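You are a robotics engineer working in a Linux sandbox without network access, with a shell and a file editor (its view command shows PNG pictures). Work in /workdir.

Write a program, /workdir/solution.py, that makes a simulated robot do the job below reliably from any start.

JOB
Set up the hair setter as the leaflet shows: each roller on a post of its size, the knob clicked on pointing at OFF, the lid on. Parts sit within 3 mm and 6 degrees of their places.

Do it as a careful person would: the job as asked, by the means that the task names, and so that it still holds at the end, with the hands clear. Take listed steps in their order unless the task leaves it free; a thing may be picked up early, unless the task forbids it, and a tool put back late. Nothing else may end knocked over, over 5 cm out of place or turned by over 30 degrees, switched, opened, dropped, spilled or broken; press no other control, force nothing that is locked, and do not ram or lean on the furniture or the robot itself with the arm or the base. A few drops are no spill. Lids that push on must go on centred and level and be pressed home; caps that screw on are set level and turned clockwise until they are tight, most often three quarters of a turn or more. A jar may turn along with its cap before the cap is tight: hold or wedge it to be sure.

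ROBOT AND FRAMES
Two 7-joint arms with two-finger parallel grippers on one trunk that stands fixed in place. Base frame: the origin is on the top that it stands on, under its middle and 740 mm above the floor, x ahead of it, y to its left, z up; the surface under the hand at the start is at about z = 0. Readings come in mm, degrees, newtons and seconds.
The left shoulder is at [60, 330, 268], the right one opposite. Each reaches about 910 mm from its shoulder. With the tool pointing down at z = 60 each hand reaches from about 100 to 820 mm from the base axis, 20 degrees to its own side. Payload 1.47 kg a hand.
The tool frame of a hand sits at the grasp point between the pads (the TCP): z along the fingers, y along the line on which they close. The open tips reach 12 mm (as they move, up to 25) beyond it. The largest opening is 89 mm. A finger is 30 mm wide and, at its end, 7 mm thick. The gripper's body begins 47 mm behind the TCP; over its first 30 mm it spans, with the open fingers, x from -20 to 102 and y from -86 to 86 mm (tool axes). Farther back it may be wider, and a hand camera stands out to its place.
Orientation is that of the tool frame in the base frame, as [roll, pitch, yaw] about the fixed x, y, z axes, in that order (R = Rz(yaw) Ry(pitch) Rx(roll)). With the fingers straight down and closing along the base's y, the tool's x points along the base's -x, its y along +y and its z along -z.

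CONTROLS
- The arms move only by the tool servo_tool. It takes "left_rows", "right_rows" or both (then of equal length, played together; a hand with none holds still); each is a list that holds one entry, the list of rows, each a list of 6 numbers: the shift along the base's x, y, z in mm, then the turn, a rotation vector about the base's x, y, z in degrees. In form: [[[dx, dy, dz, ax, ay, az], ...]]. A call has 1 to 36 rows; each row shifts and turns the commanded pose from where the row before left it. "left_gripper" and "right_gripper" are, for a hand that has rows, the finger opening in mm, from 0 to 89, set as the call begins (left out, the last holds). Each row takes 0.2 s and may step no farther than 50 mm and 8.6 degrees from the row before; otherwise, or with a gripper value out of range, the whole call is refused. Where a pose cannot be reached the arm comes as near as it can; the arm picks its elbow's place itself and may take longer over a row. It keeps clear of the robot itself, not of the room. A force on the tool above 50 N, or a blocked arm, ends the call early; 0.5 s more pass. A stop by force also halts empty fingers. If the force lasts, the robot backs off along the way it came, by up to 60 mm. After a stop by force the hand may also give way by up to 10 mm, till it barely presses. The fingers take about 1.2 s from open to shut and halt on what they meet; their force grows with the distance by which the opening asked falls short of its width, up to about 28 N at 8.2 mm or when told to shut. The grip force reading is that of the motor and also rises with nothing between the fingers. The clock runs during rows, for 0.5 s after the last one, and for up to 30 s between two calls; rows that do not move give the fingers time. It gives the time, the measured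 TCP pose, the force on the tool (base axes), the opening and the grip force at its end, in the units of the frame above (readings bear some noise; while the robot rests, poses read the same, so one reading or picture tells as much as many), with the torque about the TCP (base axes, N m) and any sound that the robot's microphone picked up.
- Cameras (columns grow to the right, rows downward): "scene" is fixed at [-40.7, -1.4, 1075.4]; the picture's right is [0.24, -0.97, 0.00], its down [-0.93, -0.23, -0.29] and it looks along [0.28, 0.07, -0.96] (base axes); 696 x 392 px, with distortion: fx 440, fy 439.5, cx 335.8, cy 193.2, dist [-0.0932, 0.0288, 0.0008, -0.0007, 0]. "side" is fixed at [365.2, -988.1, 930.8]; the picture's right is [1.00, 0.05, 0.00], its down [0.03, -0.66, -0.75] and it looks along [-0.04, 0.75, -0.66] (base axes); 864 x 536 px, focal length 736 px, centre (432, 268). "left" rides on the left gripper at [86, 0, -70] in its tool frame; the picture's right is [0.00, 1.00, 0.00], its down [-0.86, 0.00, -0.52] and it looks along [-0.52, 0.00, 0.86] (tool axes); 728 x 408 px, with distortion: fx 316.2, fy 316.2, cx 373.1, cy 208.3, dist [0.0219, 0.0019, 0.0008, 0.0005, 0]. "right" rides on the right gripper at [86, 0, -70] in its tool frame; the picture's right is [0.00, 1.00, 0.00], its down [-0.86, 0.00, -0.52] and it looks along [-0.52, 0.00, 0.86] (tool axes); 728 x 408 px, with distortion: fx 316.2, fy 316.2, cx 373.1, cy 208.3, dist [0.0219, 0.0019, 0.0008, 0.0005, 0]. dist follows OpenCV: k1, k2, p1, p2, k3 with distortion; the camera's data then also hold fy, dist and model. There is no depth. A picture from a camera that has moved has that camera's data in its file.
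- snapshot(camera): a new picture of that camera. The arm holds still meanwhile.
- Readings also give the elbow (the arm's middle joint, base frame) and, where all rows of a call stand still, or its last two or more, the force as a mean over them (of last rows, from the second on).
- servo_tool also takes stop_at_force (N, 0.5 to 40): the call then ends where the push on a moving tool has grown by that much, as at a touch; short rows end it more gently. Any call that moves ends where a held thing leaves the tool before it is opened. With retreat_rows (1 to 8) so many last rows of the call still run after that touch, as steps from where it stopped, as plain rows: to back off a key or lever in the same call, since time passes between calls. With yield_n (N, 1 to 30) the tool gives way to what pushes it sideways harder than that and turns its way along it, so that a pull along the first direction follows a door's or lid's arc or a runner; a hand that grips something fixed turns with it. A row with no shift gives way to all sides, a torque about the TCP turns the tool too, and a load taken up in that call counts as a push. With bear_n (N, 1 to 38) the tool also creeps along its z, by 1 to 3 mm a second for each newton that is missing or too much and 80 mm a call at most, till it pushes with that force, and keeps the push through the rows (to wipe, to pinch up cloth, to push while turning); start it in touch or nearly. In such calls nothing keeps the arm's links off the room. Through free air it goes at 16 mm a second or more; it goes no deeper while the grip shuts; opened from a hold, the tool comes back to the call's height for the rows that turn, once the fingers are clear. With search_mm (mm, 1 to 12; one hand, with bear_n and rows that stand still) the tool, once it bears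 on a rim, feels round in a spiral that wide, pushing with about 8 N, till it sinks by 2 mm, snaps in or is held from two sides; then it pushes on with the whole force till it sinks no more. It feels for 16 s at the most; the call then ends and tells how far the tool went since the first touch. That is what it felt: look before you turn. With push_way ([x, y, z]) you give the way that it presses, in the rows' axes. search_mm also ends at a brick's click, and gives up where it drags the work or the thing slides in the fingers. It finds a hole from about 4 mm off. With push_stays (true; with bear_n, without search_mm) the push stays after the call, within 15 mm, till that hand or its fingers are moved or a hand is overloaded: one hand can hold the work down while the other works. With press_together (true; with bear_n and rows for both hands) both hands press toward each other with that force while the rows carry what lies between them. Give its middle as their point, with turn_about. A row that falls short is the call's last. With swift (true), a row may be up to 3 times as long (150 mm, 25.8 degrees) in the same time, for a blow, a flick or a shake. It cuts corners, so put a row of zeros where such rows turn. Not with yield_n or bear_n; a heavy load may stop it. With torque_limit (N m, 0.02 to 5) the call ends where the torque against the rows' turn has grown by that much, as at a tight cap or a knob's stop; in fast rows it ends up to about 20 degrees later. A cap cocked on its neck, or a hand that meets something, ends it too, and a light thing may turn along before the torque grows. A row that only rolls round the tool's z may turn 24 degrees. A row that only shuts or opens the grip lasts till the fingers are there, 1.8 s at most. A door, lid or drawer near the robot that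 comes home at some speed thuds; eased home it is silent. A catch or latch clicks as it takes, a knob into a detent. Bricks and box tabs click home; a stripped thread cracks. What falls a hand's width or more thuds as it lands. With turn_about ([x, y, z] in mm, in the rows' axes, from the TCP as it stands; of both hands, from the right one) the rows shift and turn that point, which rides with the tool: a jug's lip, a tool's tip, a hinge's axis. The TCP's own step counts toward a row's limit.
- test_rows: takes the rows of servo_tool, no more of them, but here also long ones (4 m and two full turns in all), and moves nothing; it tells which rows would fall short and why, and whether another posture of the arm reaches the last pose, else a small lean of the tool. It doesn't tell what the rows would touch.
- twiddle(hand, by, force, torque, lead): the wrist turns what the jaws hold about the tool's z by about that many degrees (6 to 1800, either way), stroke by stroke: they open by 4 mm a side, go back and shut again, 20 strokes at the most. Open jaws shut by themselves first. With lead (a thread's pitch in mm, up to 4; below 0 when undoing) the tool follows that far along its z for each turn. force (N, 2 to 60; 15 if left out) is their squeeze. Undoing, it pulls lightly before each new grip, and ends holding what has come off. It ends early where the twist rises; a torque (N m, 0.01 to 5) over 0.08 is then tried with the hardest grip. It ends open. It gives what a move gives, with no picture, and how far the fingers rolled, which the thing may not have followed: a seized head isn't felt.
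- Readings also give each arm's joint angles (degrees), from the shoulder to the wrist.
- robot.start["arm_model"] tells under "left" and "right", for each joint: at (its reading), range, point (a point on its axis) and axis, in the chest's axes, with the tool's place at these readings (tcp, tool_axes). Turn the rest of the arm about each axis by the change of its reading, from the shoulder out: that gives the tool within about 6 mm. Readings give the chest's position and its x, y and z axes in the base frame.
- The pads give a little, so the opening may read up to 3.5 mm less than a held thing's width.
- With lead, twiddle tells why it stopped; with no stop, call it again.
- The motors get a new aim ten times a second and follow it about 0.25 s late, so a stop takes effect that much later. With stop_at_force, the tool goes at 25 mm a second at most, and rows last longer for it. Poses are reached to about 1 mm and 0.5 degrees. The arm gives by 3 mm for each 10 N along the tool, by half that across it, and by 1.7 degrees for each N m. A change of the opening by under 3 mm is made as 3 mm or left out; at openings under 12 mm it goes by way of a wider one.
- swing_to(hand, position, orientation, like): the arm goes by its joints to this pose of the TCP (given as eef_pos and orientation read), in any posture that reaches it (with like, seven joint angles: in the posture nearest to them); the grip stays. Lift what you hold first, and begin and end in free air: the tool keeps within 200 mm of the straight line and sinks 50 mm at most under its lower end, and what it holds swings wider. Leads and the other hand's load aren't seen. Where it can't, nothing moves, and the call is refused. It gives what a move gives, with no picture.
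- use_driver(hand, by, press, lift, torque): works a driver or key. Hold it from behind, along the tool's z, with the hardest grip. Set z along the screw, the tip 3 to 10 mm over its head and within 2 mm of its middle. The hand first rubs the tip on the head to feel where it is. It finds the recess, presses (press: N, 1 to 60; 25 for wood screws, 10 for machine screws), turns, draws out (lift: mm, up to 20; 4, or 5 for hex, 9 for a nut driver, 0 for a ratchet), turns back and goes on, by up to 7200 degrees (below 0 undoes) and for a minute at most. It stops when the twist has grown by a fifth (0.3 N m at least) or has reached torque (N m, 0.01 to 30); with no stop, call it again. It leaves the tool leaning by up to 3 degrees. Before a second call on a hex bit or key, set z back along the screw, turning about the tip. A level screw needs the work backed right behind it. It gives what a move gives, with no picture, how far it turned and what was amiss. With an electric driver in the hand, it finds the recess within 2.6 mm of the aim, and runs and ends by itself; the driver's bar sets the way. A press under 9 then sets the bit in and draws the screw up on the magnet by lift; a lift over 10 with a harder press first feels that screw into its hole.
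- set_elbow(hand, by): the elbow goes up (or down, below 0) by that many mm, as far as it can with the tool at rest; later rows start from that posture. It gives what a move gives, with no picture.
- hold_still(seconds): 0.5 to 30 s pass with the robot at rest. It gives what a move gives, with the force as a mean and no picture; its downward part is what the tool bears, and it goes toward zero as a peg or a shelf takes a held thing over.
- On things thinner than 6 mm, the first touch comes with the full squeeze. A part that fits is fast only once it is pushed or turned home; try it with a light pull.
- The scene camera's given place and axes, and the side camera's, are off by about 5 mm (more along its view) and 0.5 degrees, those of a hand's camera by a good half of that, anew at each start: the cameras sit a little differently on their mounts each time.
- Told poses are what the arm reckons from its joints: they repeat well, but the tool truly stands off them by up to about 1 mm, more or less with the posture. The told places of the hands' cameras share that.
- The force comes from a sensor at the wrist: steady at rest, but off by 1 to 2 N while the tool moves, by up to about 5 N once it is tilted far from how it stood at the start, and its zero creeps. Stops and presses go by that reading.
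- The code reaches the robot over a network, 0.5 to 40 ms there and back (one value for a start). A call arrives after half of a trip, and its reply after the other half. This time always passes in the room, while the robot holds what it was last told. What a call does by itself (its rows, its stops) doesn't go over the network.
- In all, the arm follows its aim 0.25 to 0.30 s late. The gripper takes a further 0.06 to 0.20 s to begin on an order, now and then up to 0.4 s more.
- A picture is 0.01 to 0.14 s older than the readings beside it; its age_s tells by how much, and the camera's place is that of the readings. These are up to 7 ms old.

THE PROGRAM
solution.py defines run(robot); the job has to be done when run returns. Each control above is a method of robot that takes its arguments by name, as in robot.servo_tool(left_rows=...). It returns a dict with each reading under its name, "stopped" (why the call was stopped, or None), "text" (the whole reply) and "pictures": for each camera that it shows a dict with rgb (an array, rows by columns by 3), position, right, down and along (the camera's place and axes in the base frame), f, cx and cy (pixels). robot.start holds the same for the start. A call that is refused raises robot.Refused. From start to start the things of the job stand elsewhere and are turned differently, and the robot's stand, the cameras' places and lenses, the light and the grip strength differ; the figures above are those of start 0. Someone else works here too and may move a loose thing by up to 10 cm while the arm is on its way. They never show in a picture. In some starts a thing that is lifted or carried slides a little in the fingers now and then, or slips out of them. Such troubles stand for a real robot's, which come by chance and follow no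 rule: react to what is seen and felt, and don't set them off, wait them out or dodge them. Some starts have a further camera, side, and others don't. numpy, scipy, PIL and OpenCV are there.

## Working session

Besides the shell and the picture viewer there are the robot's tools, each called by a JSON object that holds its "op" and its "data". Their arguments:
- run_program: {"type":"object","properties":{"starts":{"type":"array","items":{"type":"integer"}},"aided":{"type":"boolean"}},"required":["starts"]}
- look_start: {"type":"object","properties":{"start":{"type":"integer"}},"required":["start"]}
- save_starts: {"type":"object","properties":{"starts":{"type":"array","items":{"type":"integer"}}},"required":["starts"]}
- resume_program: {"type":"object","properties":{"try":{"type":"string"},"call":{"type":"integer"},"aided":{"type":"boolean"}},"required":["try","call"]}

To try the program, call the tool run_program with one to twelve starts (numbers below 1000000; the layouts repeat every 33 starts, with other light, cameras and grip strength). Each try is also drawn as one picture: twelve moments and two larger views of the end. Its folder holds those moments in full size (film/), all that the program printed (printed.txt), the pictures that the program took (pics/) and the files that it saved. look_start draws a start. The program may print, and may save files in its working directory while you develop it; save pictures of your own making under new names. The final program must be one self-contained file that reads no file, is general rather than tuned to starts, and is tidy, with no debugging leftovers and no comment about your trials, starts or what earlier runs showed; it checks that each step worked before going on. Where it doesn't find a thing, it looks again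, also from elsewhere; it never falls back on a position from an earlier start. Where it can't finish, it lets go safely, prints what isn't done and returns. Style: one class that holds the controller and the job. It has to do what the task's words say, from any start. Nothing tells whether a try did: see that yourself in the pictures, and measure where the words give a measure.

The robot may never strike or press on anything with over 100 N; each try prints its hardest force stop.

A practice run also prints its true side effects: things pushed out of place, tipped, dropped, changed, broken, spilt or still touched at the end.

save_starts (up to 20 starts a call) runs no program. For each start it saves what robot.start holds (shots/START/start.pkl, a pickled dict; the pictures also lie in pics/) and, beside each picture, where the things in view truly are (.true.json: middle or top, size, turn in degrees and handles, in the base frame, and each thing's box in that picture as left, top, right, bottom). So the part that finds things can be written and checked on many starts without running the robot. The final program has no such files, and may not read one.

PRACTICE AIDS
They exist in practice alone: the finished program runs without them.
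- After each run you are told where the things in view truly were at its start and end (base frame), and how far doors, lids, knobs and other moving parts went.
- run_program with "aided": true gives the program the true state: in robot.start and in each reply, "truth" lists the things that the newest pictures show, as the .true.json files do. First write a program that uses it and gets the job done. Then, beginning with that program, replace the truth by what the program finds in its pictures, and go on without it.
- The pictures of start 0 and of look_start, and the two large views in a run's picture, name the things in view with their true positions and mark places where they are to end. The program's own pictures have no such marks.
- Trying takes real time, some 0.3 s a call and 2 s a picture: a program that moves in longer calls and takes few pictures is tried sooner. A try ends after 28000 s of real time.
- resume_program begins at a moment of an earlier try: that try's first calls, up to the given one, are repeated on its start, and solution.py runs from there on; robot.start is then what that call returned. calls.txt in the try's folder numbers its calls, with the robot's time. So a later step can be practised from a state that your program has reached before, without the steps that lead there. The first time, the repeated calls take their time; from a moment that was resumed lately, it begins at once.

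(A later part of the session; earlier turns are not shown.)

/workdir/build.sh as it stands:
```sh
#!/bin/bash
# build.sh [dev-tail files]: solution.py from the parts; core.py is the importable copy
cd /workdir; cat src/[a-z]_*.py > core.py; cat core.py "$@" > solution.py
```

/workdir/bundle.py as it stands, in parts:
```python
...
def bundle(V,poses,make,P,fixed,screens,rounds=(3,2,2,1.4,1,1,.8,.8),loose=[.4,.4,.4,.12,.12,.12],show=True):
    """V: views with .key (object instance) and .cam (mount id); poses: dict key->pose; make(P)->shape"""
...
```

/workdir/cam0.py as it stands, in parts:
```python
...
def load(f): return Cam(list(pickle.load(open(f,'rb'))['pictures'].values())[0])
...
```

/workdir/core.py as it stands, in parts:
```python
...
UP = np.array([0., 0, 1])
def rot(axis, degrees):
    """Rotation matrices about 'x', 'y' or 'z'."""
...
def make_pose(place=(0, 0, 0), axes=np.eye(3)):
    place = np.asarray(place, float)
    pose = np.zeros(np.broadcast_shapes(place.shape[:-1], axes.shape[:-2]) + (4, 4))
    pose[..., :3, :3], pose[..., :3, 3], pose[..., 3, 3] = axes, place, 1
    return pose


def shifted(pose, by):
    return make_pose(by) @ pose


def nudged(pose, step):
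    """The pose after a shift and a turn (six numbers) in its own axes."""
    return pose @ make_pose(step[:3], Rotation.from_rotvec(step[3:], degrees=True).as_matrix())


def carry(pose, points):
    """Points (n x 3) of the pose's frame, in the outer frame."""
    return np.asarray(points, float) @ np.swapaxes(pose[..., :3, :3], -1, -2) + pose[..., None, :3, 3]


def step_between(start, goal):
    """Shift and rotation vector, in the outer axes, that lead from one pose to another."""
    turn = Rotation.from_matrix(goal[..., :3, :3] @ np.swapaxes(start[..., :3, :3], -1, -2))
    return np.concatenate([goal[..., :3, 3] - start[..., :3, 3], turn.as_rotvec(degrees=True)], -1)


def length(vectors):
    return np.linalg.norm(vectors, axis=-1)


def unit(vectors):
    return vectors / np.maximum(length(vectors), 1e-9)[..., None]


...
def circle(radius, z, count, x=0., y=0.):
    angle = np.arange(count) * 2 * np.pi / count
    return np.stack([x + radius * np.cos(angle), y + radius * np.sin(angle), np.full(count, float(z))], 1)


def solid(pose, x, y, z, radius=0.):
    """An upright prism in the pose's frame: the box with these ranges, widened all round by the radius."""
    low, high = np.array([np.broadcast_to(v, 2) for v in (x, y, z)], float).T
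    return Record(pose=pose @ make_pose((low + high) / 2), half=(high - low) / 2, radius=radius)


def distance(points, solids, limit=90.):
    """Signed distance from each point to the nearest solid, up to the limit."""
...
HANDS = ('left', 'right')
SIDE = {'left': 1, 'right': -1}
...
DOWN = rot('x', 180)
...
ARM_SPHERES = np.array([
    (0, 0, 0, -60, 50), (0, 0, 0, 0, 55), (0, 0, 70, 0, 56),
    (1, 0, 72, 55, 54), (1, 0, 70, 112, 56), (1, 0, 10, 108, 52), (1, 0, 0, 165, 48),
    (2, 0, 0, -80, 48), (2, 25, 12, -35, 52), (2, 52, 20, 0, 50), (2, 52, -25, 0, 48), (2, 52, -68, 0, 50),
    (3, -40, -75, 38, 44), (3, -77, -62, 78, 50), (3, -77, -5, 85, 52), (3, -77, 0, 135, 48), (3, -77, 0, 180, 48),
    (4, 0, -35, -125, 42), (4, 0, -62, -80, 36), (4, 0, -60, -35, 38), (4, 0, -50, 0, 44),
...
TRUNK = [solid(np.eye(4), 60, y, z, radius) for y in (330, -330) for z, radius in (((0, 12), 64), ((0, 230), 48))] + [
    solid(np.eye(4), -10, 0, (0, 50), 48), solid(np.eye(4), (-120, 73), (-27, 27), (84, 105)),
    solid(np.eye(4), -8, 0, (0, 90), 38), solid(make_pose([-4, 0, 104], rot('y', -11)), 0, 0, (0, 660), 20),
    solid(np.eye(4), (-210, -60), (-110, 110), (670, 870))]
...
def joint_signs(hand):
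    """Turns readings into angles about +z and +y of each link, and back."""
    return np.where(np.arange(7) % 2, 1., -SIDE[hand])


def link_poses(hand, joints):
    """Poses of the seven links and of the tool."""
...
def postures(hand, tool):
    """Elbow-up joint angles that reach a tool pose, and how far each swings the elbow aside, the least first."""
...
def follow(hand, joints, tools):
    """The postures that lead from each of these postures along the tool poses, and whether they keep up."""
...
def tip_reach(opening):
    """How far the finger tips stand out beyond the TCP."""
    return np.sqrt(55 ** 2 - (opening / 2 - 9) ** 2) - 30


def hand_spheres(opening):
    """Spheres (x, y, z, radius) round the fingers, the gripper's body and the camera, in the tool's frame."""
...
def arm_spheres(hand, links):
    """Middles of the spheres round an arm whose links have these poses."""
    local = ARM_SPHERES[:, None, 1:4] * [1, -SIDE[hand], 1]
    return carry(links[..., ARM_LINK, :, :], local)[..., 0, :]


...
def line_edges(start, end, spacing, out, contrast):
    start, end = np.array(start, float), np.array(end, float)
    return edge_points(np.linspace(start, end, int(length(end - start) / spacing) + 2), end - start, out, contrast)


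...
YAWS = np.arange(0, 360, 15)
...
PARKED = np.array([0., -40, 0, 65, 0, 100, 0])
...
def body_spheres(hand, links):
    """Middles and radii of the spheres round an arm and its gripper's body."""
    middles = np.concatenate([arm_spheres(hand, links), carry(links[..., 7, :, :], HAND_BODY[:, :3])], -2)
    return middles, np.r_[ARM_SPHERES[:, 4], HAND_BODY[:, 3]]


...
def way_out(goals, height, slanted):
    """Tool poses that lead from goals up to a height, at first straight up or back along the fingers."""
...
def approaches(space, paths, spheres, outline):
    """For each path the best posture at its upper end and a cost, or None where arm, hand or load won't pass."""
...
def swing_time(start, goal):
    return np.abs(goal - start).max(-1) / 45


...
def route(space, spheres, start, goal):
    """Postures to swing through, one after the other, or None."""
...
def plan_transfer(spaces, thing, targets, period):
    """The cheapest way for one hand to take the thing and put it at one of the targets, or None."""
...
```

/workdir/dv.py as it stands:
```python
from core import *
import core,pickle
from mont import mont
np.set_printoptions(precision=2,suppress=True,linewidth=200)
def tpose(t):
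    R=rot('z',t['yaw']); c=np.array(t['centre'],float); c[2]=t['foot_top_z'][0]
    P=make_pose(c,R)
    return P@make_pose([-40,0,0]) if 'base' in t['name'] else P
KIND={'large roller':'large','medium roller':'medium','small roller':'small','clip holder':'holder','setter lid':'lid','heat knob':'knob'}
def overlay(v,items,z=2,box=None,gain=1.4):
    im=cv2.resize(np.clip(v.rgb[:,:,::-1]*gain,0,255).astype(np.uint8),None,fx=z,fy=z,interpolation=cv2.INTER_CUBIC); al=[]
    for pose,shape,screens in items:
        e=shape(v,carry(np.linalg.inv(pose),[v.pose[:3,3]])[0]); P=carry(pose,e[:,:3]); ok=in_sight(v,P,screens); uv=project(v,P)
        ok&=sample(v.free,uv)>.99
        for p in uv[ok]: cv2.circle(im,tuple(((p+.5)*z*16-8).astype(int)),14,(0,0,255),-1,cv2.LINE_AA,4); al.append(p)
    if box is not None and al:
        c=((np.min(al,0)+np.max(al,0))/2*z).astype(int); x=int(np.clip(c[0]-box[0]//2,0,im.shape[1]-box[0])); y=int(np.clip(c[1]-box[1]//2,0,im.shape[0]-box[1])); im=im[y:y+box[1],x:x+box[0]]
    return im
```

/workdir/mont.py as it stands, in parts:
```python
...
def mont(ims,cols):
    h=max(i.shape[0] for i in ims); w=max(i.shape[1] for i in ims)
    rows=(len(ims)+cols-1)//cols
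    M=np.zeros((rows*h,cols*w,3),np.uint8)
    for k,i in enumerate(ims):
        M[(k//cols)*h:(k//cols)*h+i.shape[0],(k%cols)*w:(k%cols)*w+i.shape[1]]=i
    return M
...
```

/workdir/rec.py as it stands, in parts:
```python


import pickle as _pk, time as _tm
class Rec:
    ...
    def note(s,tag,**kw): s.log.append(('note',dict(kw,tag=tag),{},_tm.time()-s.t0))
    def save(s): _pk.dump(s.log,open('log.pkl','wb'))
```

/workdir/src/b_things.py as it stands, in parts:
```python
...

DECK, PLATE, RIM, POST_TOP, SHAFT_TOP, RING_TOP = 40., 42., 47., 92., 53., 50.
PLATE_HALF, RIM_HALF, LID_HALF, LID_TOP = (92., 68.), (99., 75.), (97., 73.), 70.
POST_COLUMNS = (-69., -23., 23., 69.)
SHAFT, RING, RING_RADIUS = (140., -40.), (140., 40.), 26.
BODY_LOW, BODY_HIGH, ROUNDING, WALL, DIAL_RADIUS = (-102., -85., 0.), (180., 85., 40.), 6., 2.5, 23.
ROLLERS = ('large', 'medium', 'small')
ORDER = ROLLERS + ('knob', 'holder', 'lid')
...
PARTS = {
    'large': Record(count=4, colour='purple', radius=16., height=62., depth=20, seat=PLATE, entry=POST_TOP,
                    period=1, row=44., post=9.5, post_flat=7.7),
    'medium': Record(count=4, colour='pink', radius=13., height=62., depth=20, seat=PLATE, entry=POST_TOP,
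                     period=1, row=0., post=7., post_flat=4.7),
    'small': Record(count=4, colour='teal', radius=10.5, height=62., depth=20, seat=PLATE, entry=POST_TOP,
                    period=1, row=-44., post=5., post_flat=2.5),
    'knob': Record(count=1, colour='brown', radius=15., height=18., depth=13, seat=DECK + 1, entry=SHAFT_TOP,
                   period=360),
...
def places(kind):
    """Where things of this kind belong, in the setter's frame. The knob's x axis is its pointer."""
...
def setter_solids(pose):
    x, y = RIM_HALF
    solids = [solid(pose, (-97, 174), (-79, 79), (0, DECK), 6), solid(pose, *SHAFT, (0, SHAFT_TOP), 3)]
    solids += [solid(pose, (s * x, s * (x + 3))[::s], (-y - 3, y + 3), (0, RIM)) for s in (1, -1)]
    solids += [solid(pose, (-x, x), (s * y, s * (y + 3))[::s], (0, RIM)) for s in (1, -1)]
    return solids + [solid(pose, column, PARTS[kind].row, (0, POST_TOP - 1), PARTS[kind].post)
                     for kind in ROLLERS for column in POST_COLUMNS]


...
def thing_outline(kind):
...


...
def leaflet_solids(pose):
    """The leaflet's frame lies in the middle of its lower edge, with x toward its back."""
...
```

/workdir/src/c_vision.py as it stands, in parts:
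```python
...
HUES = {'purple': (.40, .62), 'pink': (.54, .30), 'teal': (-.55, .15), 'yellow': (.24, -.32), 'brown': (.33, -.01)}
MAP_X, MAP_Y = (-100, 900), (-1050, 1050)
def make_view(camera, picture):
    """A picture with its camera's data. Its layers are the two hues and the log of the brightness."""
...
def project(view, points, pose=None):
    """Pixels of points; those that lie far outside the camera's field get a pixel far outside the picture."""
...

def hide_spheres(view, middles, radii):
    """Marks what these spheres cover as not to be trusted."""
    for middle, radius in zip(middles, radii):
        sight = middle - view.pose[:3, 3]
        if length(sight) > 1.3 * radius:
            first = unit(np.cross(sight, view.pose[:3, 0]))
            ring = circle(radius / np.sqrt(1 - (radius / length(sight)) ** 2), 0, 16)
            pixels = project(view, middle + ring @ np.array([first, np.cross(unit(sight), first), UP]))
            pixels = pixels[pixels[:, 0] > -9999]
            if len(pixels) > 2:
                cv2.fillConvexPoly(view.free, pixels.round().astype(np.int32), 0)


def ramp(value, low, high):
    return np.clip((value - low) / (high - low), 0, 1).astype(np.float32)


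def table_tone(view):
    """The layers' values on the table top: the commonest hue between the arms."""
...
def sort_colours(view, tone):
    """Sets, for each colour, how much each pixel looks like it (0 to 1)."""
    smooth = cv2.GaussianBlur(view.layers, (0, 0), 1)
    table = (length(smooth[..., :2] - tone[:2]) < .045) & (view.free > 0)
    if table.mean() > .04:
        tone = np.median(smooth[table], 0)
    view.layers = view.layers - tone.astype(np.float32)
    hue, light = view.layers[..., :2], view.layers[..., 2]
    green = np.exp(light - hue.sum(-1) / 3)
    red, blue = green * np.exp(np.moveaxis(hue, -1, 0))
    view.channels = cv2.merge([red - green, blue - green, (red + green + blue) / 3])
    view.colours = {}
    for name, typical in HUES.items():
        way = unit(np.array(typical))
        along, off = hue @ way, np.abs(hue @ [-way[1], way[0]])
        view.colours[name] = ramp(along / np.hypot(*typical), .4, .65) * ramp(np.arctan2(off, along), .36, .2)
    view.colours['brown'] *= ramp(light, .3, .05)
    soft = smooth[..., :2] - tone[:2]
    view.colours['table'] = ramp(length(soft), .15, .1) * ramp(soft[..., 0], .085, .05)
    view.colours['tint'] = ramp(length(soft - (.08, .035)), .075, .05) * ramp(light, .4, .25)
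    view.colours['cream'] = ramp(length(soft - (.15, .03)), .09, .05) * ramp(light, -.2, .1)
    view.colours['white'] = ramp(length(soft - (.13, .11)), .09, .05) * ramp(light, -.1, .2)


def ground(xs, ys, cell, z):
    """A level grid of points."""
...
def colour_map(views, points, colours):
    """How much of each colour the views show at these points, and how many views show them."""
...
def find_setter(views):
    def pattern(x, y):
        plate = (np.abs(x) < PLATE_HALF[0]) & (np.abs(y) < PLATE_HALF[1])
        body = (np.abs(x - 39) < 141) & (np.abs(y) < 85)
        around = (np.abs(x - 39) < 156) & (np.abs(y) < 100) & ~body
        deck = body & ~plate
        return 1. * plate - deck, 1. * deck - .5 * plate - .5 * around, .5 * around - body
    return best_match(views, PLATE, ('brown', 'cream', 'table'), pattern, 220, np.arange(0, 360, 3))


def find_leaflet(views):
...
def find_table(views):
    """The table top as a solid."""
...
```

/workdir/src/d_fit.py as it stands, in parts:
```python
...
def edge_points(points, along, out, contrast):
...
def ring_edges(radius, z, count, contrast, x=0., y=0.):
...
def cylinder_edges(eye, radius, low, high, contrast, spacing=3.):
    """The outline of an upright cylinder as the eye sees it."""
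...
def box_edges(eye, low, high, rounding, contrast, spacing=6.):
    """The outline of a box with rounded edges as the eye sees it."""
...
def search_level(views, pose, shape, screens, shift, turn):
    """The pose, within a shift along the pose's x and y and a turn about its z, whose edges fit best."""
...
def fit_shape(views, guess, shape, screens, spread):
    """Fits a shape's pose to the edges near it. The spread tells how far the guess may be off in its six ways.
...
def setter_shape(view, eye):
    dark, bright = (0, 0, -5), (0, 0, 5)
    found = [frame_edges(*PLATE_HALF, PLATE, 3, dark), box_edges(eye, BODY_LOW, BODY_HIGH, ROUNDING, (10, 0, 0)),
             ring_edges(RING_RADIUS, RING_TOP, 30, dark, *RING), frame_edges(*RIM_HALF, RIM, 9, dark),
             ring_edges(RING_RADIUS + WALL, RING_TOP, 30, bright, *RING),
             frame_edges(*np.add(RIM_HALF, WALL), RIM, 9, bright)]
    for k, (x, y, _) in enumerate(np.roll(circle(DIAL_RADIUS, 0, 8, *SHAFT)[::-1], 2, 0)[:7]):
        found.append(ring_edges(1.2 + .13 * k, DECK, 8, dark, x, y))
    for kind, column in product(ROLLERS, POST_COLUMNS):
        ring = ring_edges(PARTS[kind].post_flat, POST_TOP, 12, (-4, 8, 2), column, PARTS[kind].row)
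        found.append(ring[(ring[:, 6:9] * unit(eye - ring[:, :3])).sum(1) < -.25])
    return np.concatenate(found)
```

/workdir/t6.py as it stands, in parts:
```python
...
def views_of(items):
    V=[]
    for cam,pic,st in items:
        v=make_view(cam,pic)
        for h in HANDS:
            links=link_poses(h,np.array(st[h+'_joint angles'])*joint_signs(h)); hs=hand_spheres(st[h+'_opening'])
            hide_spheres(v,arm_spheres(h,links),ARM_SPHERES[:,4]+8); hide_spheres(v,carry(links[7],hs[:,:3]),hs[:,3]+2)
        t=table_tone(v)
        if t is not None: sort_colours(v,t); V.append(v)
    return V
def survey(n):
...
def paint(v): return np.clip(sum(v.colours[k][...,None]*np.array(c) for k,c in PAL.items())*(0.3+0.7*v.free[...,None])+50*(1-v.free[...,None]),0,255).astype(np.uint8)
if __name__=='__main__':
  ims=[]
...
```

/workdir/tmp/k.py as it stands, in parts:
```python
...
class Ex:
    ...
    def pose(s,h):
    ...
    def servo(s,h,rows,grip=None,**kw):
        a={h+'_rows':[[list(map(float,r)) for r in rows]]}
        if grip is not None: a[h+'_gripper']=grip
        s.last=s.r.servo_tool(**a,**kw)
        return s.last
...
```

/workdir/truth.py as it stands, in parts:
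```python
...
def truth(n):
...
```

View /workdir/tmp/a.png

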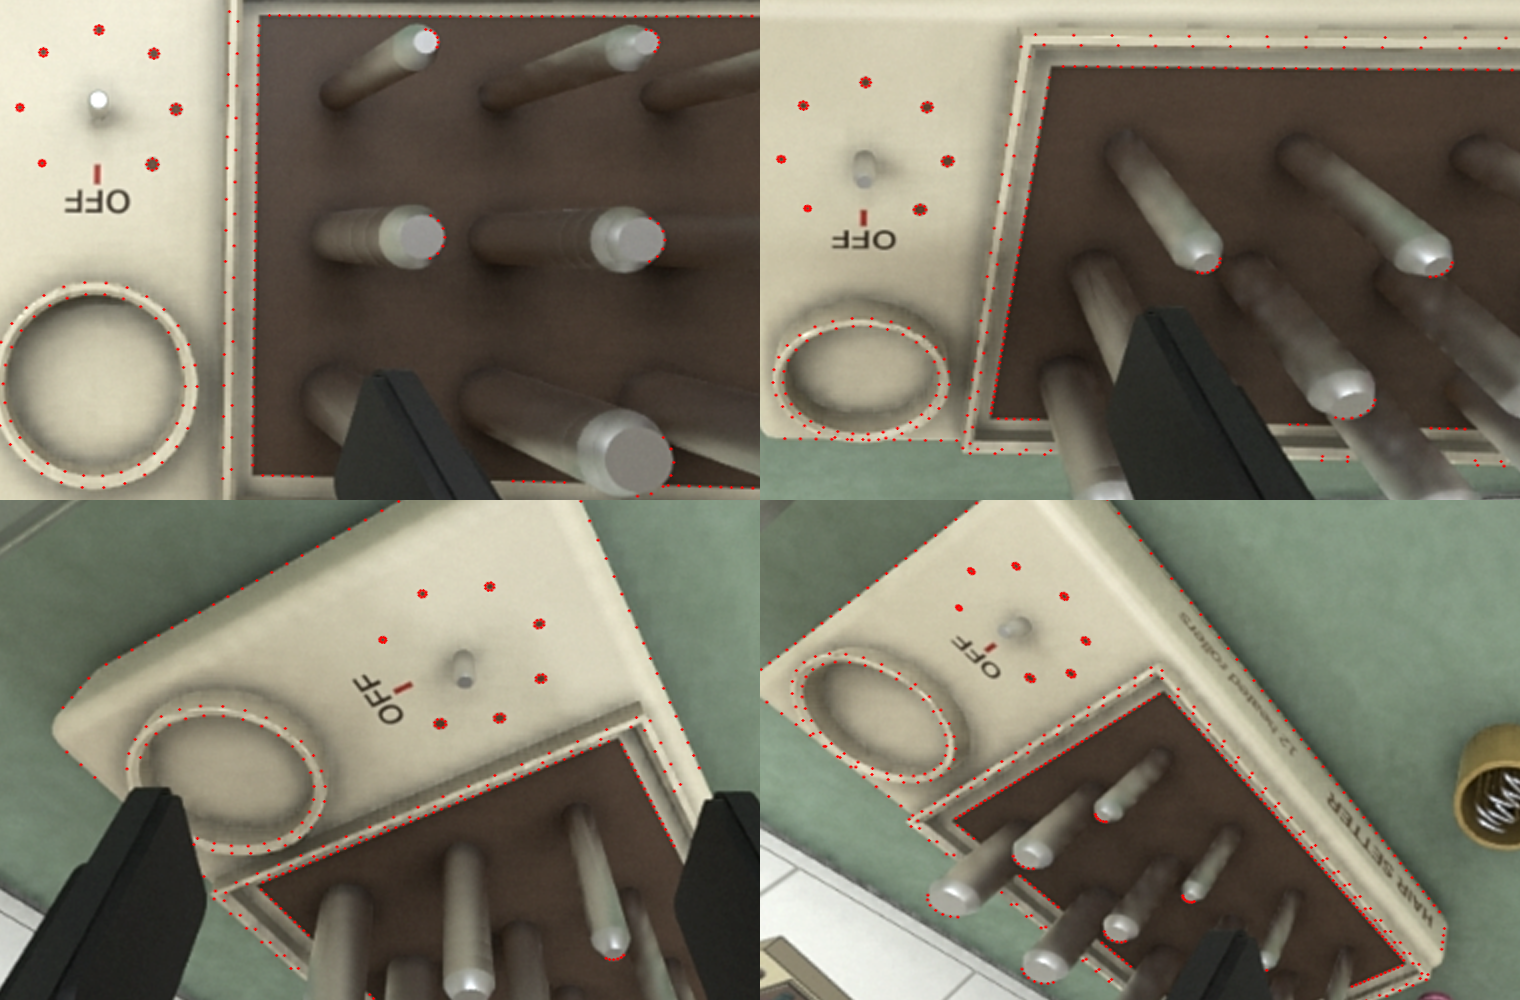

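```bash
cd /workdir && python - <<'E'
s=open('src/b_things.py').read()
a=s.index('DECK, PLATE'); b=s.index('ROLLERS = (')
s=s[:a]+'''DECK, RIM, RING_TOP, SHAFT_TOP, POST_TOP = 42., 49., 51., 54., 92.
BODY_LOW, BODY_HIGH, ROUNDING = (-103.5, -86., 3.), (178.5, 86., DECK), 8.
PLATE_HALF, RIM_HALF, WALL = (92., 68.), (99.7, 75.8), 2.6
POST_COLUMNS = (-69., -23., 23., 69.)
SHAFT, DIAL_RADIUS = (139., -40.), 23.
RING, RING_RADII = (139., 40.), (25.7, 29.)
LID_HALF, LID_TOP = (97., 73.), 70.
'''+s[b:]
s=s.replace('seat=PLATE','seat=DECK').replace('row=44.,','row=44.5,').replace('row=0.,','row=-3.,').replace('row=-44.,','row=-45.,').replace('post_flat=7.7','post_flat=7.3').replace('post_flat=4.7','post_flat=5.').replace('post_flat=2.5','post_flat=2.7')
s=s.replace("solid(pose, (-97, 174), (-79, 79), (0, DECK), 6), solid(pose, *SHAFT, (0, SHAFT_TOP), 3)]","solid(pose, (-96, 173), (-78, 78), (0, DECK), 8), solid(pose, *SHAFT, (0, SHAFT_TOP), 3)]")
open('src/b_things.py','w').write(s)
s=open('src/d_fit.py').read()
s=s.replace('PLATE_HALF, PLATE,','PLATE_HALF, DECK,').replace('RING_RADIUS + WALL','RING_RADII[1]').replace('RING_RADIUS','RING_RADII[0]').replace('1.2 + .13 * k','.85 + .14 * k')
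open('src/d_fit.py','w').write(s)
s=open('src/c_vision.py').read()
s=s.replace('views, PLATE,','views, DECK,').replace('x - 39','x - 38')
open('src/c_vision.py','w').write(s)
E
sed -i 's/\[-40,0,0\]/[-39,0,0]/' dv.py; echo "CAM=make_pose([86,0,-70],Rotation.from_matrix(np.array([[0,1,0],[-0.8572,0,-0.515],[-0.515,0,0.8572]]).T).as_matrix())" >> dv.py
./build.sh; cat > tmp/v.py <<'E'
import sys; sys.path.insert(0,'.')
from cam0 import *; from mont import mont
from t6 import survey
G=lambda im:(255*np.clip(im[:,:,::-1]/170.,0,1)**0.6).astype(np.uint8)
g=lambda n:G(load(f'runs/003_start0/{n}.pkl').rgb)
Z=lambda im,z:cv2.resize(im,None,fx=z,fy=z,interpolation=cv2.INTER_CUBIC)
a=Z(g('lid0')[250:408,130:630],3); b=Z(G(survey(54)[1].rgb)[230:388,290:456],3)
c=Z(g('clip1')[90:248,290:620],3); d=Z(g('knob0')[165:215,475:525],8); e=Z(g('lid0')[180:260,335:415],5); f=Z(g('base2')[100:300,380:728],2)
cv2.imwrite('tmp/a.png',mont([a,np.hstack([b,c]),np.hstack([d,e,f])],1))
E
python tmp/v.py
```

```text
(no output)
```

View /workdir/tmp/a.png

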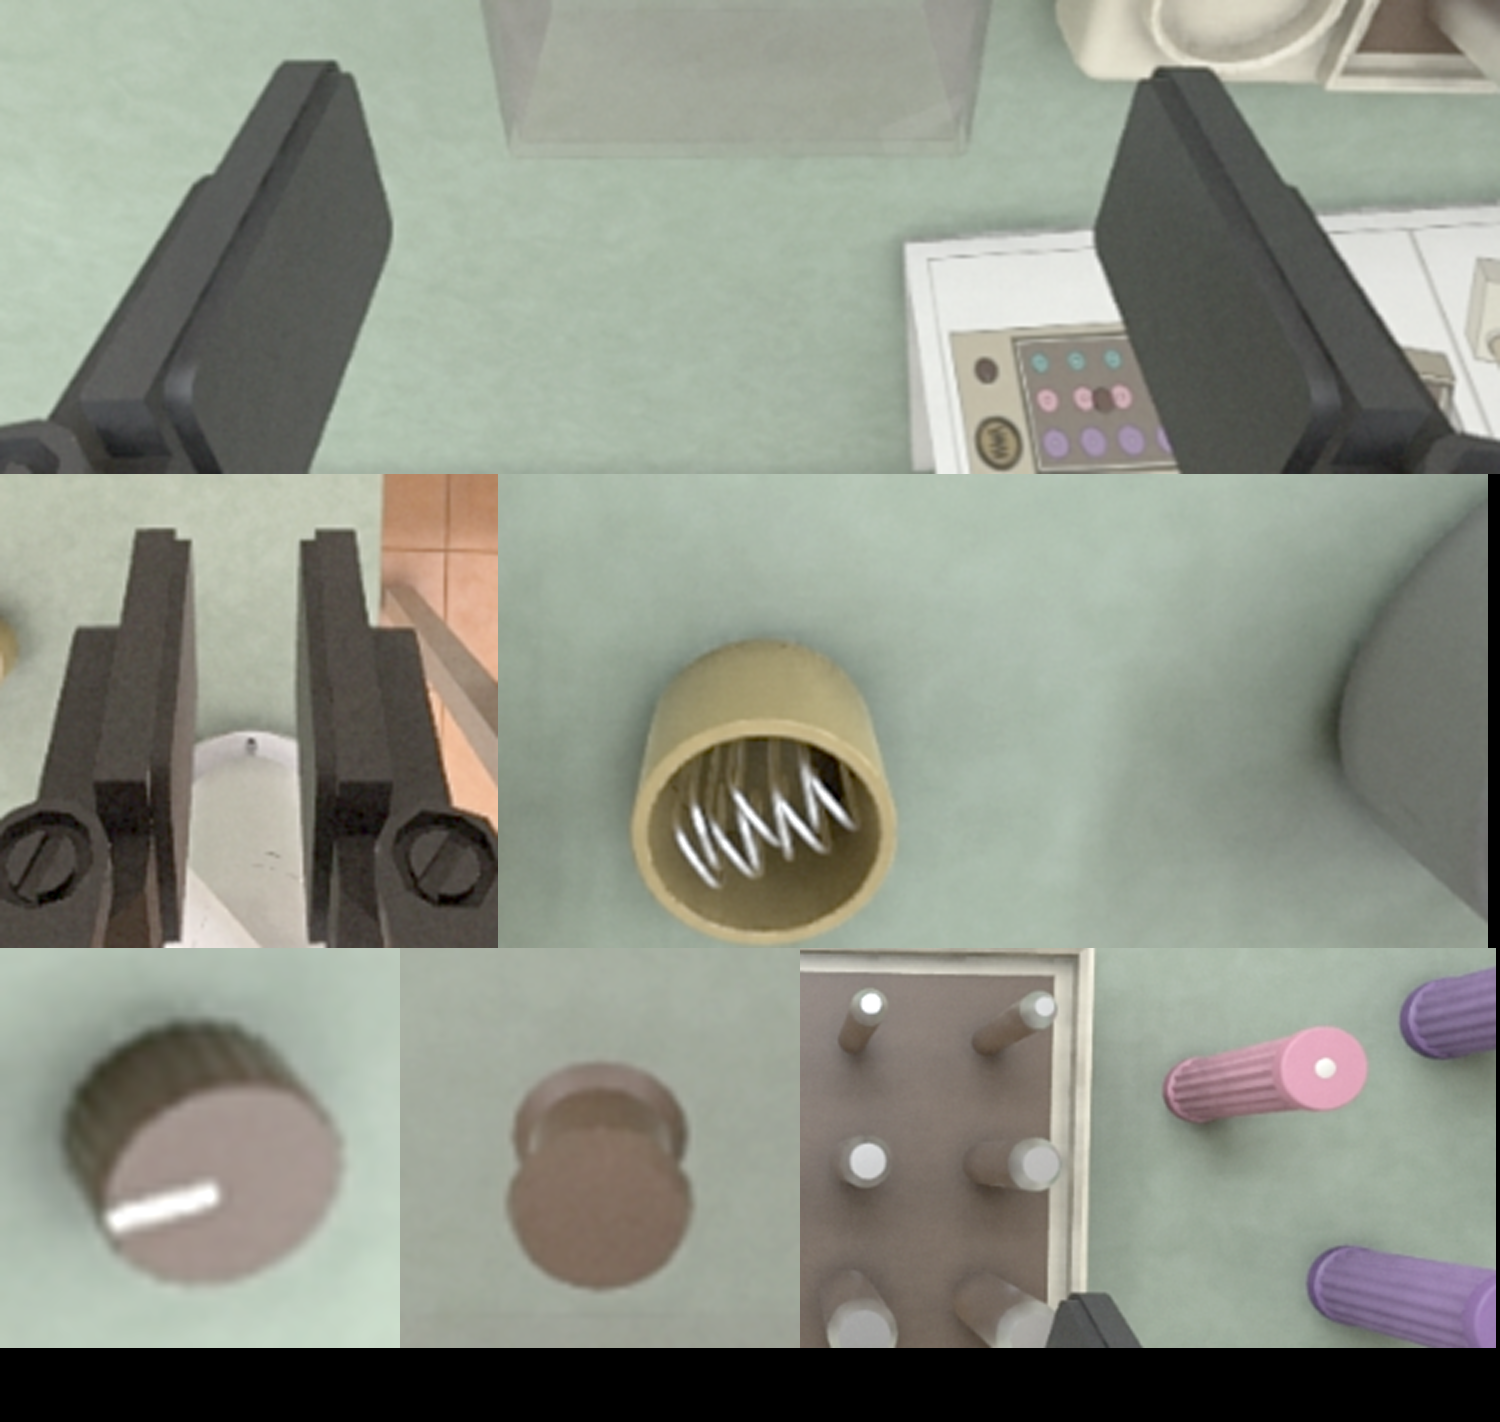

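```bash
cd /workdir && cat >> bundle.py <<'E'
def make_fingers(p):
    p=Record(**p)
    def shape(view,eye):
        t,h,dark=tip_reach(view.opening)+p.k*(view.opening-50)/75,view.opening/2,(0,0,-3)
        f=np.concatenate([line_edges((15,h+3,t+p.a),(15,h+6,t+p.a),.5,(1,0,1),dark),line_edges((p.bx,h+p.b,t-2),(p.bx,h+p.b,t-14),1.3,(0,1,0),dark),
            line_edges((p.cx,h+p.c,t-6),(p.cx,h+p.c,t-26),1.5,(0,-1,0),dark),line_edges((-10,h+p.d,t+p.dz),(10,h+p.d,t+p.dz),1.9,(0,-1,1),dark),
            line_edges((p.ex,h+p.e,t-16),(p.ex,h+p.e,t-26),1.3,(0,1,0),dark)])
        return np.concatenate([f,f*([1,-1,1]*3+[1,1,1])])
    return shape
PF=dict(a=0,bx=15,b=7,cx=-14,c=0,d=0,dz=-1,ex=8,e=14,k=0)
E
cat > tmp/v.py <<'E'
import sys; sys.path.insert(0,'.')
from bundle import *; from truth import *
V=[]
for n in 'g0 g26 g40 g60 g89'.split():
    p=pickle.load(open(f'runs/004_start0/{n}.pkl','rb'))['pictures']; st=pickle.load(open(f'runs/004_start0/state{n}.pkl','rb')); c=list(p)[0]; print(c,st[c+'_opening'])
    v=make_view(c,p[c]); v.opening=st[c+'_opening']; sort_colours(v,table_tone(v)); v.key=0; v.cam='r'
    T=make_pose(st[c+'_eef_pos'],Rotation.from_euler('xyz',st[c+'_orientation'],degrees=True).as_matrix()); print(step_between(CAM,np.linalg.inv(T)@v.pose))
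    v.pose=nudged(CAM,[-1.72,-3.18,-.69,-.35,-.14,-.25]); V.append(v)
poses={0:np.eye(4)}
import bundle as bb
bundle(V,poses,make_fingers,PF,[],lambda v,p:[],rounds=(5,4,3,2,2,1.4,1,1,.8,.8),loose=[.01]*6); print(step_between(np.eye(4),poses[0]))
cv2.imwrite('tmp/a.png',mont([overlay(V[i],[(poses[0],make_fingers(PF),[])],3,(1500,330)) for i in (1,4)],1))
E
python tmp/v.py
```

```text
right 88.8
[-0.54  0.16 -0.49  0.05 -0.1   0.  ]
right 88.8
[-0.54  0.16 -0.49  0.05 -0.1   0.  ]
right 88.8
[-0.54  0.16 -0.49  0.05 -0.1  -0.  ]
right 88.8
[-0.54  0.16 -0.49  0.05 -0.1  -0.  ]
right 88.8
[-0.54  0.16 -0.49  0.05 -0.1   0.  ]
a=-0.16(2.24) bx=16.03(1.72) b=7.02(1.40) cx=-13.21(1.87) c=-0.46(1.14) d=-0.48(1.24) dz=-1.14(2.10) ex=6.36(1.80) e=15.19(1.61) k=-0.16(2.82)
share [0.98 0.98 0.98] own rms [0. 0. 0. 0. 0. 0.]
r [ 0.   -0.11  0.18  0.07  0.01  0.01] [2.5  2.39 2.21 0.18 0.18 0.26]
[ 0.56 -0.23 -0.    0.   -0.    0.16]
```

View /workdir/tmp/a.png

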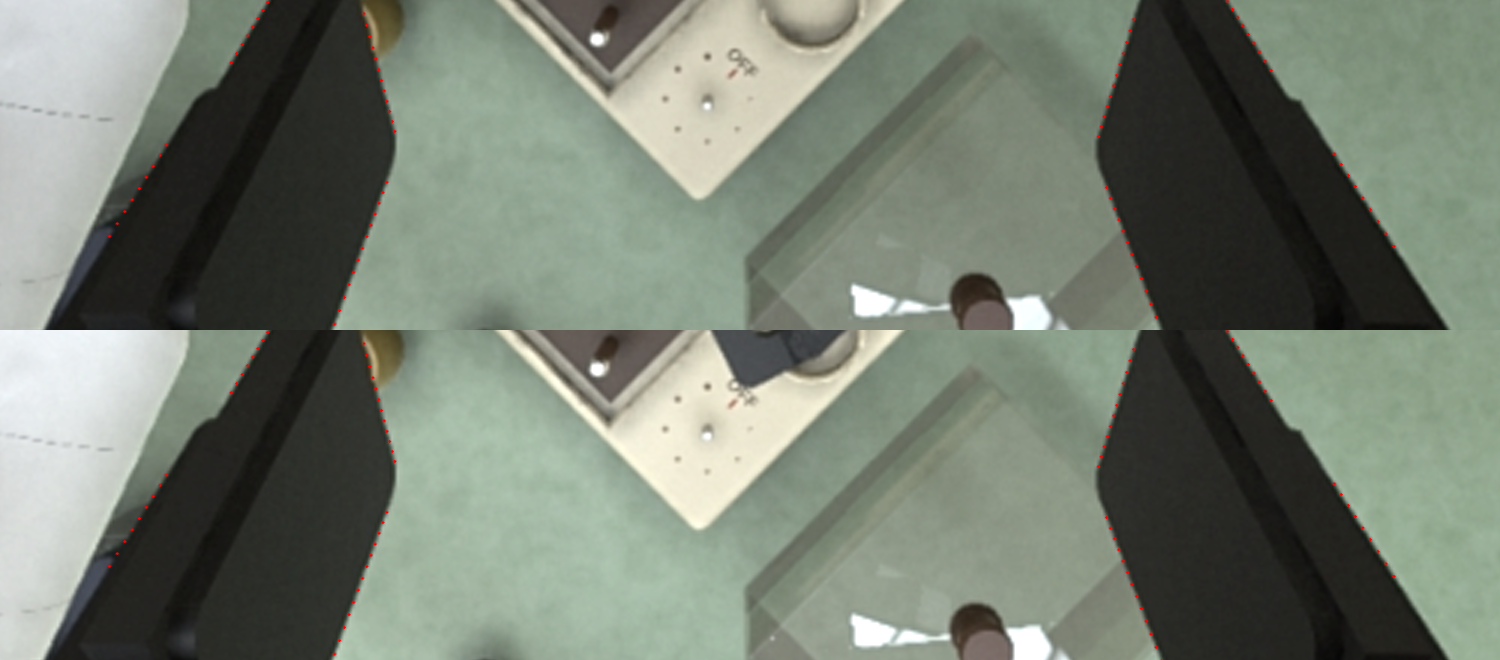

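```bash
cd /workdir && cat >> src/d_fit.py <<'E'
def finger_shape(view, _):
    """The fingers' outline, in the frame of the hand's camera as it is told."""
    tip, half, dark = tip_reach(view.opening), view.opening / 2, (0, 0, -3)
    one = np.concatenate([line_edges((15, half + 3, tip), (15, half + 6, tip), .5, (1, 0, 1), dark),
                          line_edges((16, half + 7, tip - 2), (16, half + 7, tip - 14), 1.3, (0, 1, 0), dark),
                          line_edges((-14, half - .3, tip - 6), (-14, half - .3, tip - 26), 1.5, (0, -1, 0), dark),
                          line_edges((-10, half - .3, tip - 1), (10, half - .3, tip - 1), 1.9, (0, -1, 1), dark),
                          line_edges((8, half + 14.2, tip - 16), (8, half + 14.2, tip - 26), 1.3, (0, 1, 0), dark)])
    both = np.concatenate([one, one * ([1, -1, 1] * 3 + [1, 1, 1])])
    tool = np.linalg.inv(view.pose) @ view.tool
    return edge_points(carry(tool, both[:, :3]), both[:, 3:6] @ tool[:3, :3].T, both[:, 6:9] @ tool[:3, :3].T, dark)


def thing_shape(kind):
    part = PARTS[kind]
    hue = np.r_[6 * unit(np.array(HUES[part.colour])), 0]

    def shape(_, eye):
        outline = cylinder_edges(eye, part.radius, 0, part.height, hue, 2.)
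        top = ring_edges(part.radius, part.height, 30, hue / 2 + (0, 0, 4))
        near = (top[:, 6:8] @ eye[:2] > part.radius)
        if kind in ROLLERS:
            marks = [ring_edges(3, part.height + .5, 20, (0, 0, 2) - hue / 2), top[near]]
        elif kind == 'holder':
            marks = [ring_edges(part.radius - 2.5, part.height, 40, (0, 0, -4))]
        elif kind == 'knob':
            outline[:, 9:] = np.where(outline[:, 2:3] < part.height, (4, 0, -3), (10, 0, 0))
            marks = [line_edges((3, y, part.height), (13, y, part.height), 1, (0, y, 0), (0, 0, 3)) for y in (1.2, -1.2)]
            marks.append(top[near])
        else:
            outline = box_edges(eye, (-LID_HALF[0], -LID_HALF[1], 0), (*LID_HALF, LID_TOP), 1, (14, 4, -3), 3.)
            marks = [ring_edges(part.radius, part.height, 30, (6, 0, -1))[~near]]
        return np.concatenate([outline] + (marks if eye[2] > part.height else []))
    return shape


E
cat >> src/c_vision.py <<'E'
def find_standing(views, kind, table, count):
    """The likeliest places of upright things of a kind on the table, each with a score (1 is perfect)."""
    part, cell = PARTS[kind], 4
    colour = 'dull' if part.colour == 'brown' else part.colour
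    heights = np.linspace(LID_TOP + 4 if kind == 'lid' else 4, part.height - 2, 4)
    (own, bare, tint), seen = (np.mean(layers, 0) for layers in zip(*[
        colour_map(views, ground(MAP_X, MAP_Y, cell, z), (colour, 'table', 'tint')) for z in heights]))
    far = length(ground((-68, 69), (-68, 69), cell, 0))

    def mean(layer, inner, outer):
        weights = ramp(far, inner - 3, inner) * ramp(far, outer + 2, outer - 2)
        return cv2.filter2D(layer, -1, weights / weights.sum())
    score = mean(own - bare, 0, part.radius) - .7 * mean(own, part.radius + 8, part.radius + 16)
    if kind == 'lid':
        score = .7 * score + .5 * mean(tint, 25, 66)
    points = ground(MAP_X, MAP_Y, cell, 0)
    score[(distance(points - [0, 0, 25], [table]) > -5) | (seen < .5)] = -1
    found = []
    for _ in range(count):
        at = np.unravel_index(score.argmax(), score.shape)
        found.append((make_pose(points[at]), score[at]))
        score[length(points - points[at]) < 2 * part.radius + 4] = -1
    return found


E
python - <<'E'
s=open('src/c_vision.py').read()
s=s.replace("    view.colours['cream']","    view.colours['dull'] = ramp(hue[..., 0], .1, .17) * ramp(np.abs(hue[..., 1] - .03), .2, .13)\n    view.colours['cream']")
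a=s.index('def hide_spheres'); b=s.index('def ramp')
s=s[:a]+'''def hide(view, points):
    """Marks what the points' hull covers as not to be trusted."""
    pixels = project(view, points)
    pixels = pixels[pixels[:, 0] > -9999].round().astype(np.int32)
    if len(pixels) > 2:
        cv2.fillConvexPoly(view.free, cv2.convexHull(pixels), 0)


def hide_spheres(view, middles, radii):
    for middle, radius in zip(middles, radii):
        sight = middle - view.pose[:3, 3]
        if length(sight) > 1.3 * radius:
            first = unit(np.cross(sight, view.pose[:3, 0]))
            ring = circle(radius / np.sqrt(1 - (radius / length(sight)) ** 2), 0, 16)
            hide(view, middle + ring @ np.array([first, np.cross(unit(sight), first), UP]))


def without(view, solids, margin):
    """A copy of the view in which the solids, grown by the margin, are hidden."""
    view = Record(**{**vars(view), 'free': view.free.copy()})
    for body in solids:
        corners = np.array(list(product((-1, 1), np.linspace(-1, 1, 5), np.linspace(-1, 1, 9))))
        hide(view, carry(body.pose, (corners[:, None] * (body.half + margin * UP)
                                     + circle(body.radius + margin, 0, 12)).reshape(-1, 3)))
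    return view


def unmasked(view):
    return Record(**{**vars(view), 'free': np.ones_like(view.free)})


'''+s[b:]
open('src/c_vision.py','w').write(s)
E
cat > src/f_job.py <<'E'
# ---------------------------------------------------------------- the job

CAMERA_IN_TOOL = make_pose([85.5, 0, -70.5], rot('y', -31) @ rot('z', 90))
UNKNOWN_ROOM = [solid(np.eye(4), (0, 900), (-900, 900), (-50, 110)), solid(np.eye(4), (520, 900), (-900, 900), (0, 280))]


class HairSetterJob:
    """Holds what is known of the table, moves the arms and works through the leaflet."""

    def __init__(self, robot):
        self.robot, self.state = robot, robot.start
        self.mounts, self.tones = {}, {}
        self.table = self.leaflet = self.setter = self.load = None
        self.things = []

    # ------------------------------------------------------------ readings and moves

    def call(self, control, **arguments):
        """Uses a control, keeps its readings and tells why it was stopped, if it was."""
        self.state = getattr(self.robot, control)(**arguments)
        return self.state['stopped']

    def tool(self, hand):
        axes = Rotation.from_euler('xyz', self.state[hand + '_orientation'], degrees=True).as_matrix()
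        return make_pose(self.state[hand + '_eef_pos'], axes)

    def joints(self, hand):
        return np.array(self.state[hand + '_joint angles']) * joint_signs(hand)

    def opening(self, hand):
        return self.state[hand + '_opening']

    def rows(self, hand, goals, pace):
        rows = []
        for start, goal in zip([self.tool(hand), *goals], goals):
            step = step_between(start, goal)
            count = int(max(length(step[:3]) / pace, length(step[3:]) / 8)) + 1
            rows += [(step / count).tolist()] * count
        return rows

    def move(self, hand, goals, pace=35, rest=0, opening=None, **limits):
        """Goes in straight lines through the tool poses, then rests for so many rows."""
        if opening is not None:
            limits[hand + '_gripper'] = float(opening)
        return self.call('servo_tool', **{hand + '_rows': [self.rows(hand, goals, pace) + [[0.] * 6] * rest]}, **limits)

    def set_fingers(self, hand, opening):
        self.move(hand, [], rest=2, opening=opening)

    def travel(self, hand, goal):
        """Swings the arm to a posture, round all that is known. Tells whether there was a way."""
        spheres = hand_spheres(self.opening(hand))
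        if self.load and self.load.hand == hand:
            outline = carry(self.load.held, thing_outline(self.load.thing.kind))
            spheres = np.r_[spheres, np.c_[outline, np.ones(len(outline))]]
        legs = route(self.space(hand), spheres, self.joints(hand), goal)
        for joints in legs or []:
            if swing_time(self.joints(hand), joints) > .01:
                tool = link_poses(hand, joints)[7]
                angles = Rotation.from_matrix(tool[:3, :3]).as_euler('xyz', degrees=True)
                if self.call('swing_to', hand=hand, position=tool[:3, 3].tolist(), orientation=angles.tolist(),
                             like=(joints * joint_signs(hand)).tolist()):
                    raise RuntimeError('the arm was stopped on its way')
        return legs is not None

    # ------------------------------------------------------------ what stands where

    def solids(self, but=None):
        """All that is not the robot, its load or that one thing."""
        if self.setter is None:
            return UNKNOWN_ROOM
        depth, width, _ = self.table.half
        walls = [solid(self.table.pose, (depth, depth + 200), (-2000, 2000), (0, 1500)),
                 solid(self.table.pose, (-2000, 2000), (width + 40, width + 200), (0, 1500)),
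                 solid(np.eye(4), (-2000, 2000), (-2000, 2000), (-100, 0))]
        return walls + leaflet_solids(self.leaflet) + setter_solids(self.setter) + self.thing_solids(but)

    def thing_solids(self, but=None):
        held = self.load and self.load.thing
        return [body for thing in self.things if thing is not but and thing is not held for body in thing_solids(thing)]

    def space(self, hand, but=None, other_parked=False):
        """What planning needs to know for one arm."""
        other = HANDS[hand == 'left']
        links = link_poses(other, PARKED if other_parked else self.joints(other))
        middles, radii = body_spheres(other, links)
        fingers = carry(links[7], [[0, 30, -15], [0, -30, -15]])
        return Record(hand=hand, joints=self.joints(hand), solids=self.solids(but),
                      other_arm=(np.r_[middles, fingers], np.r_[radii, 45, 45]),
                      toll=4 * swing_time(self.joints(other), PARKED))

    # ------------------------------------------------------------ looking

    def look(self, camera):
        view = make_view(camera, self.robot.snapshot(camera=camera)['pictures'][camera])
        view.pose = view.pose @ self.mounts.get(camera, np.eye(4))
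        for hand in HANDS:
            spheres = hand_spheres(self.opening(hand))
            hide_spheres(view, arm_spheres(hand, link_poses(hand, self.joints(hand))), ARM_SPHERES[:, 4] + 8)
            hide_spheres(view, carry(self.tool(hand), spheres[:, :3]), spheres[:, 3] + (1.5 if hand == camera else 10))
        if camera in HANDS:
            view.tool, view.opening = self.tool(camera), self.opening(camera)
        view = without(view, TRUNK[:-1], 4)
        if self.load:
            self.load.thing.pose = self.tool(self.load.hand) @ self.load.held
            view = without(view, thing_solids(self.load.thing)[:1], 2)
        if camera not in self.tones:
            self.tones[camera] = table_tone(view)
        sort_colours(view, self.tones[camera])
        return view

    def look_down(self, hand, x, y):
        """Two pictures from high over a point, with the fingers open and nearly shut; none if there is no way."""
        camera = make_pose([x, y, 620], rot('z', 90) @ DOWN)
        if not any(self.travel(hand, joints) for joints in postures(hand, camera @ np.linalg.inv(CAMERA_IN_TOOL))[0][:2]):
            return []
        views = []
        for opening in (89, 16):
            self.set_fingers(hand, opening)
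            views.append(self.look(hand))
        if hand not in self.mounts:
            self.calibrate(hand, views)
        return views

    def calibrate(self, hand, views):
        """Finds how the camera truly sits on its mount, from where it sees the fingers."""
        told, bare = views[0].pose, [unmasked(view) for view in views]
        guess = search_level(bare, told, finger_shape, [], 8, 0)
        self.mounts[hand] = np.linalg.inv(fit_shape(bare, guess, finger_shape, [], (4, 4, 4, .3, .3, .4)).pose) @ told
        for view in views:
            view.pose = view.pose @ self.mounts[hand]

E
cat > cal_tail.py <<'E'
def run(robot):
    robot=Rec(robot); j=HairSetterJob(robot)
    try:
        for h in HANDS: j.move(h,[shifted(j.tool(h),UP*(420-j.tool(h)[2,3]))])
        V=[]; todo=list(HANDS)
        for h in HANDS*2:
            if h in todo:
                v=j.look_down(h,300,250*SIDE[h]); V+=v
                if v: todo.remove(h)
        j.look('scene')
        j.setter,_=find_setter(V); j.leaflet,_=find_leaflet(V); j.table=find_table(V)
        robot.note('survey',mounts=j.mounts,setter=j.setter,todo=todo)
        for h in HANDS:
            o=HANDS[h=='left']; ok=j.travel(o,PARKED)
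            if not ok: print('no park',o); continue
            goals=j.setter@make_pose([30,0,160],rot('z',YAWS)@DOWN)
            ways=[w for w in approaches(j.space(h),way_out(goals,200,False),hand_spheres(89),np.array([[300,0,900.]])) if w]
            ways.sort(key=lambda w:w.joints[6]); print(h,len(ways))
            for w,op in zip([ways[int(i)] for i in np.linspace(0,len(ways)-1,6)] if ways else [],(16,30,45,60,75,89)):
                if j.travel(h,w.joints):
                    dq=np.abs(j.joints(h)-w.joints).max()
                    if dq>3: print('off',dq)
                    j.set_fingers(h,op); j.look(h)
            r=robot.test_rows(**{h+'_rows':[[[0,0,-20,0,0,0]]]}); r=robot.test_rows(**{h+'_rows':[[[0,0,-20,0,0,0],[*(np.array([20,0,150])-j.tool(h)[:3,3]),0,0,0]]]})
    finally: robot.save()
E
./build.sh rec.py cal_tail.py
cat > fake.py <<'E'
from dv import *; from truth import *
import time,sys
ROOMS=pickle.load(open('tmp/rooms.pkl','rb'))
ROOMS[2]=(make_pose([520,-280,0]),solid(np.eye(4),(-60,750),(-930,430),(-50,0))); ROOMS[21]=(make_pose([520,240,0]),solid(np.eye(4),(-60,730),(-410,940),(-50,0)))
class Fake:
    def __init__(s,n): s.start=start(n); s.s=dict(s.start); s.s['stopped']=None; s.t=0; s.n=0
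    def put(s,h,q):
        T=link_poses(h,q)[7]; s.s[h+'_joint angles']=q*joint_signs(h); s.s[h+'_eef_pos']=T[:3,3]; s.s[h+'_orientation']=Rotation.from_matrix(T[:3,:3]).as_euler('xyz',degrees=True); return dict(s.s)
    def swing_to(s,hand,position,orientation,like):
        s.t+=swing_time(np.array(like),np.array(s.s[hand+'_joint angles']))+.5; s.n+=1; return s.put(hand,np.array(like)*joint_signs(hand))
    def servo_tool(s,**k):
        for h in HANDS:
            if h+'_gripper' in k: s.s[h+'_opening']=k[h+'_gripper']
            for r in k.get(h+'_rows',[[]])[0]:
                q=np.array(s.s[h+'_joint angles'])*joint_signs(h); T=link_poses(h,q)[7]; T=make_pose(T[:3,3]+r[:3],Rotation.from_rotvec(r[3:],degrees=True).as_matrix()@T[:3,:3]); s.put(h,follow(h,q[None],[T])[0][0,0])
        return dict(s.s)
def world(j,n):
    tr=truth(n); j.leaflet,j.table=ROOMS[n]; j.setter=[tpose(t) for t in tr if 'base' in t['name']][0]
    j.things=[Record(kind=KIND[t['name']],pose=tpose(t),home=False) for t in tr if t['name'] in KIND]
if __name__=='__main__':
  np.set_printoptions(precision=0)
  for n in map(int,sys.argv[1:]):
    r=Fake(n); j=HairSetterJob(r); t0=time.time(); out=[]
    for h in HANDS: j.move(h,[shifted(j.tool(h),UP*(420-j.tool(h)[2,3]))])
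    ok=[j.travel(h,postures(h,make_pose([300,250*SIDE[h],620],rot('z',90)@DOWN)@np.linalg.inv(CAMERA_IN_TOOL))[0][0]) for h in HANDS*2]
    if not all(ok): out.append(f'survey {ok}')
    world(j,n)
    for kind in ORDER:
        free=[j.setter@p for p in places(kind)]
        for t in [t for t in j.things if t.kind==kind]:
            p=plan_transfer([j.space(h,t,True) for h in HANDS],t,free,PARTS[kind].period)
            if p is None: out.append(f'NONE {kind} {t.pose[:2,3]}'); t.pose=free.pop(); continue
            j.set_fingers(p.hand,2*PARTS[kind].radius+14)
            a=j.travel(HANDS[p.hand=='left'],PARKED); b=j.travel(p.hand,p.take.joints); j.load=Record(hand=p.hand,thing=t,held=np.linalg.inv(p.grip)); c=j.travel(p.hand,p.put.joints); j.load=None
            if p.cost>60 or not(a and b and c): out.append(f'{kind}{t.pose[:2,3]} {p.hand[0]} t{p.tilt} c{p.take.cost:.0f}+{p.put.cost:.0f}'+('' if a and b and c else f' ROUTE{a,b,c}'))
            t.pose=p.target; free=[f for f in free if f is not p.target]
    print(n,len(j.things),f'cpu {time.time()-t0:.0f} swings {r.n} {r.t:.0f}s','; '.join(out),flush=True)
E
export OMP_NUM_THREADS=1 OPENBLAS_NUM_THREADS=1; python fake.py 0 & python fake.py 6; wait
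```

```text
0 15 cpu 9 swings 45 74s knob[  90. -172.] r t-15 c20+32
6 15 cpu 12 swings 47 85s small[79. 14.] r t30 c47+7
```

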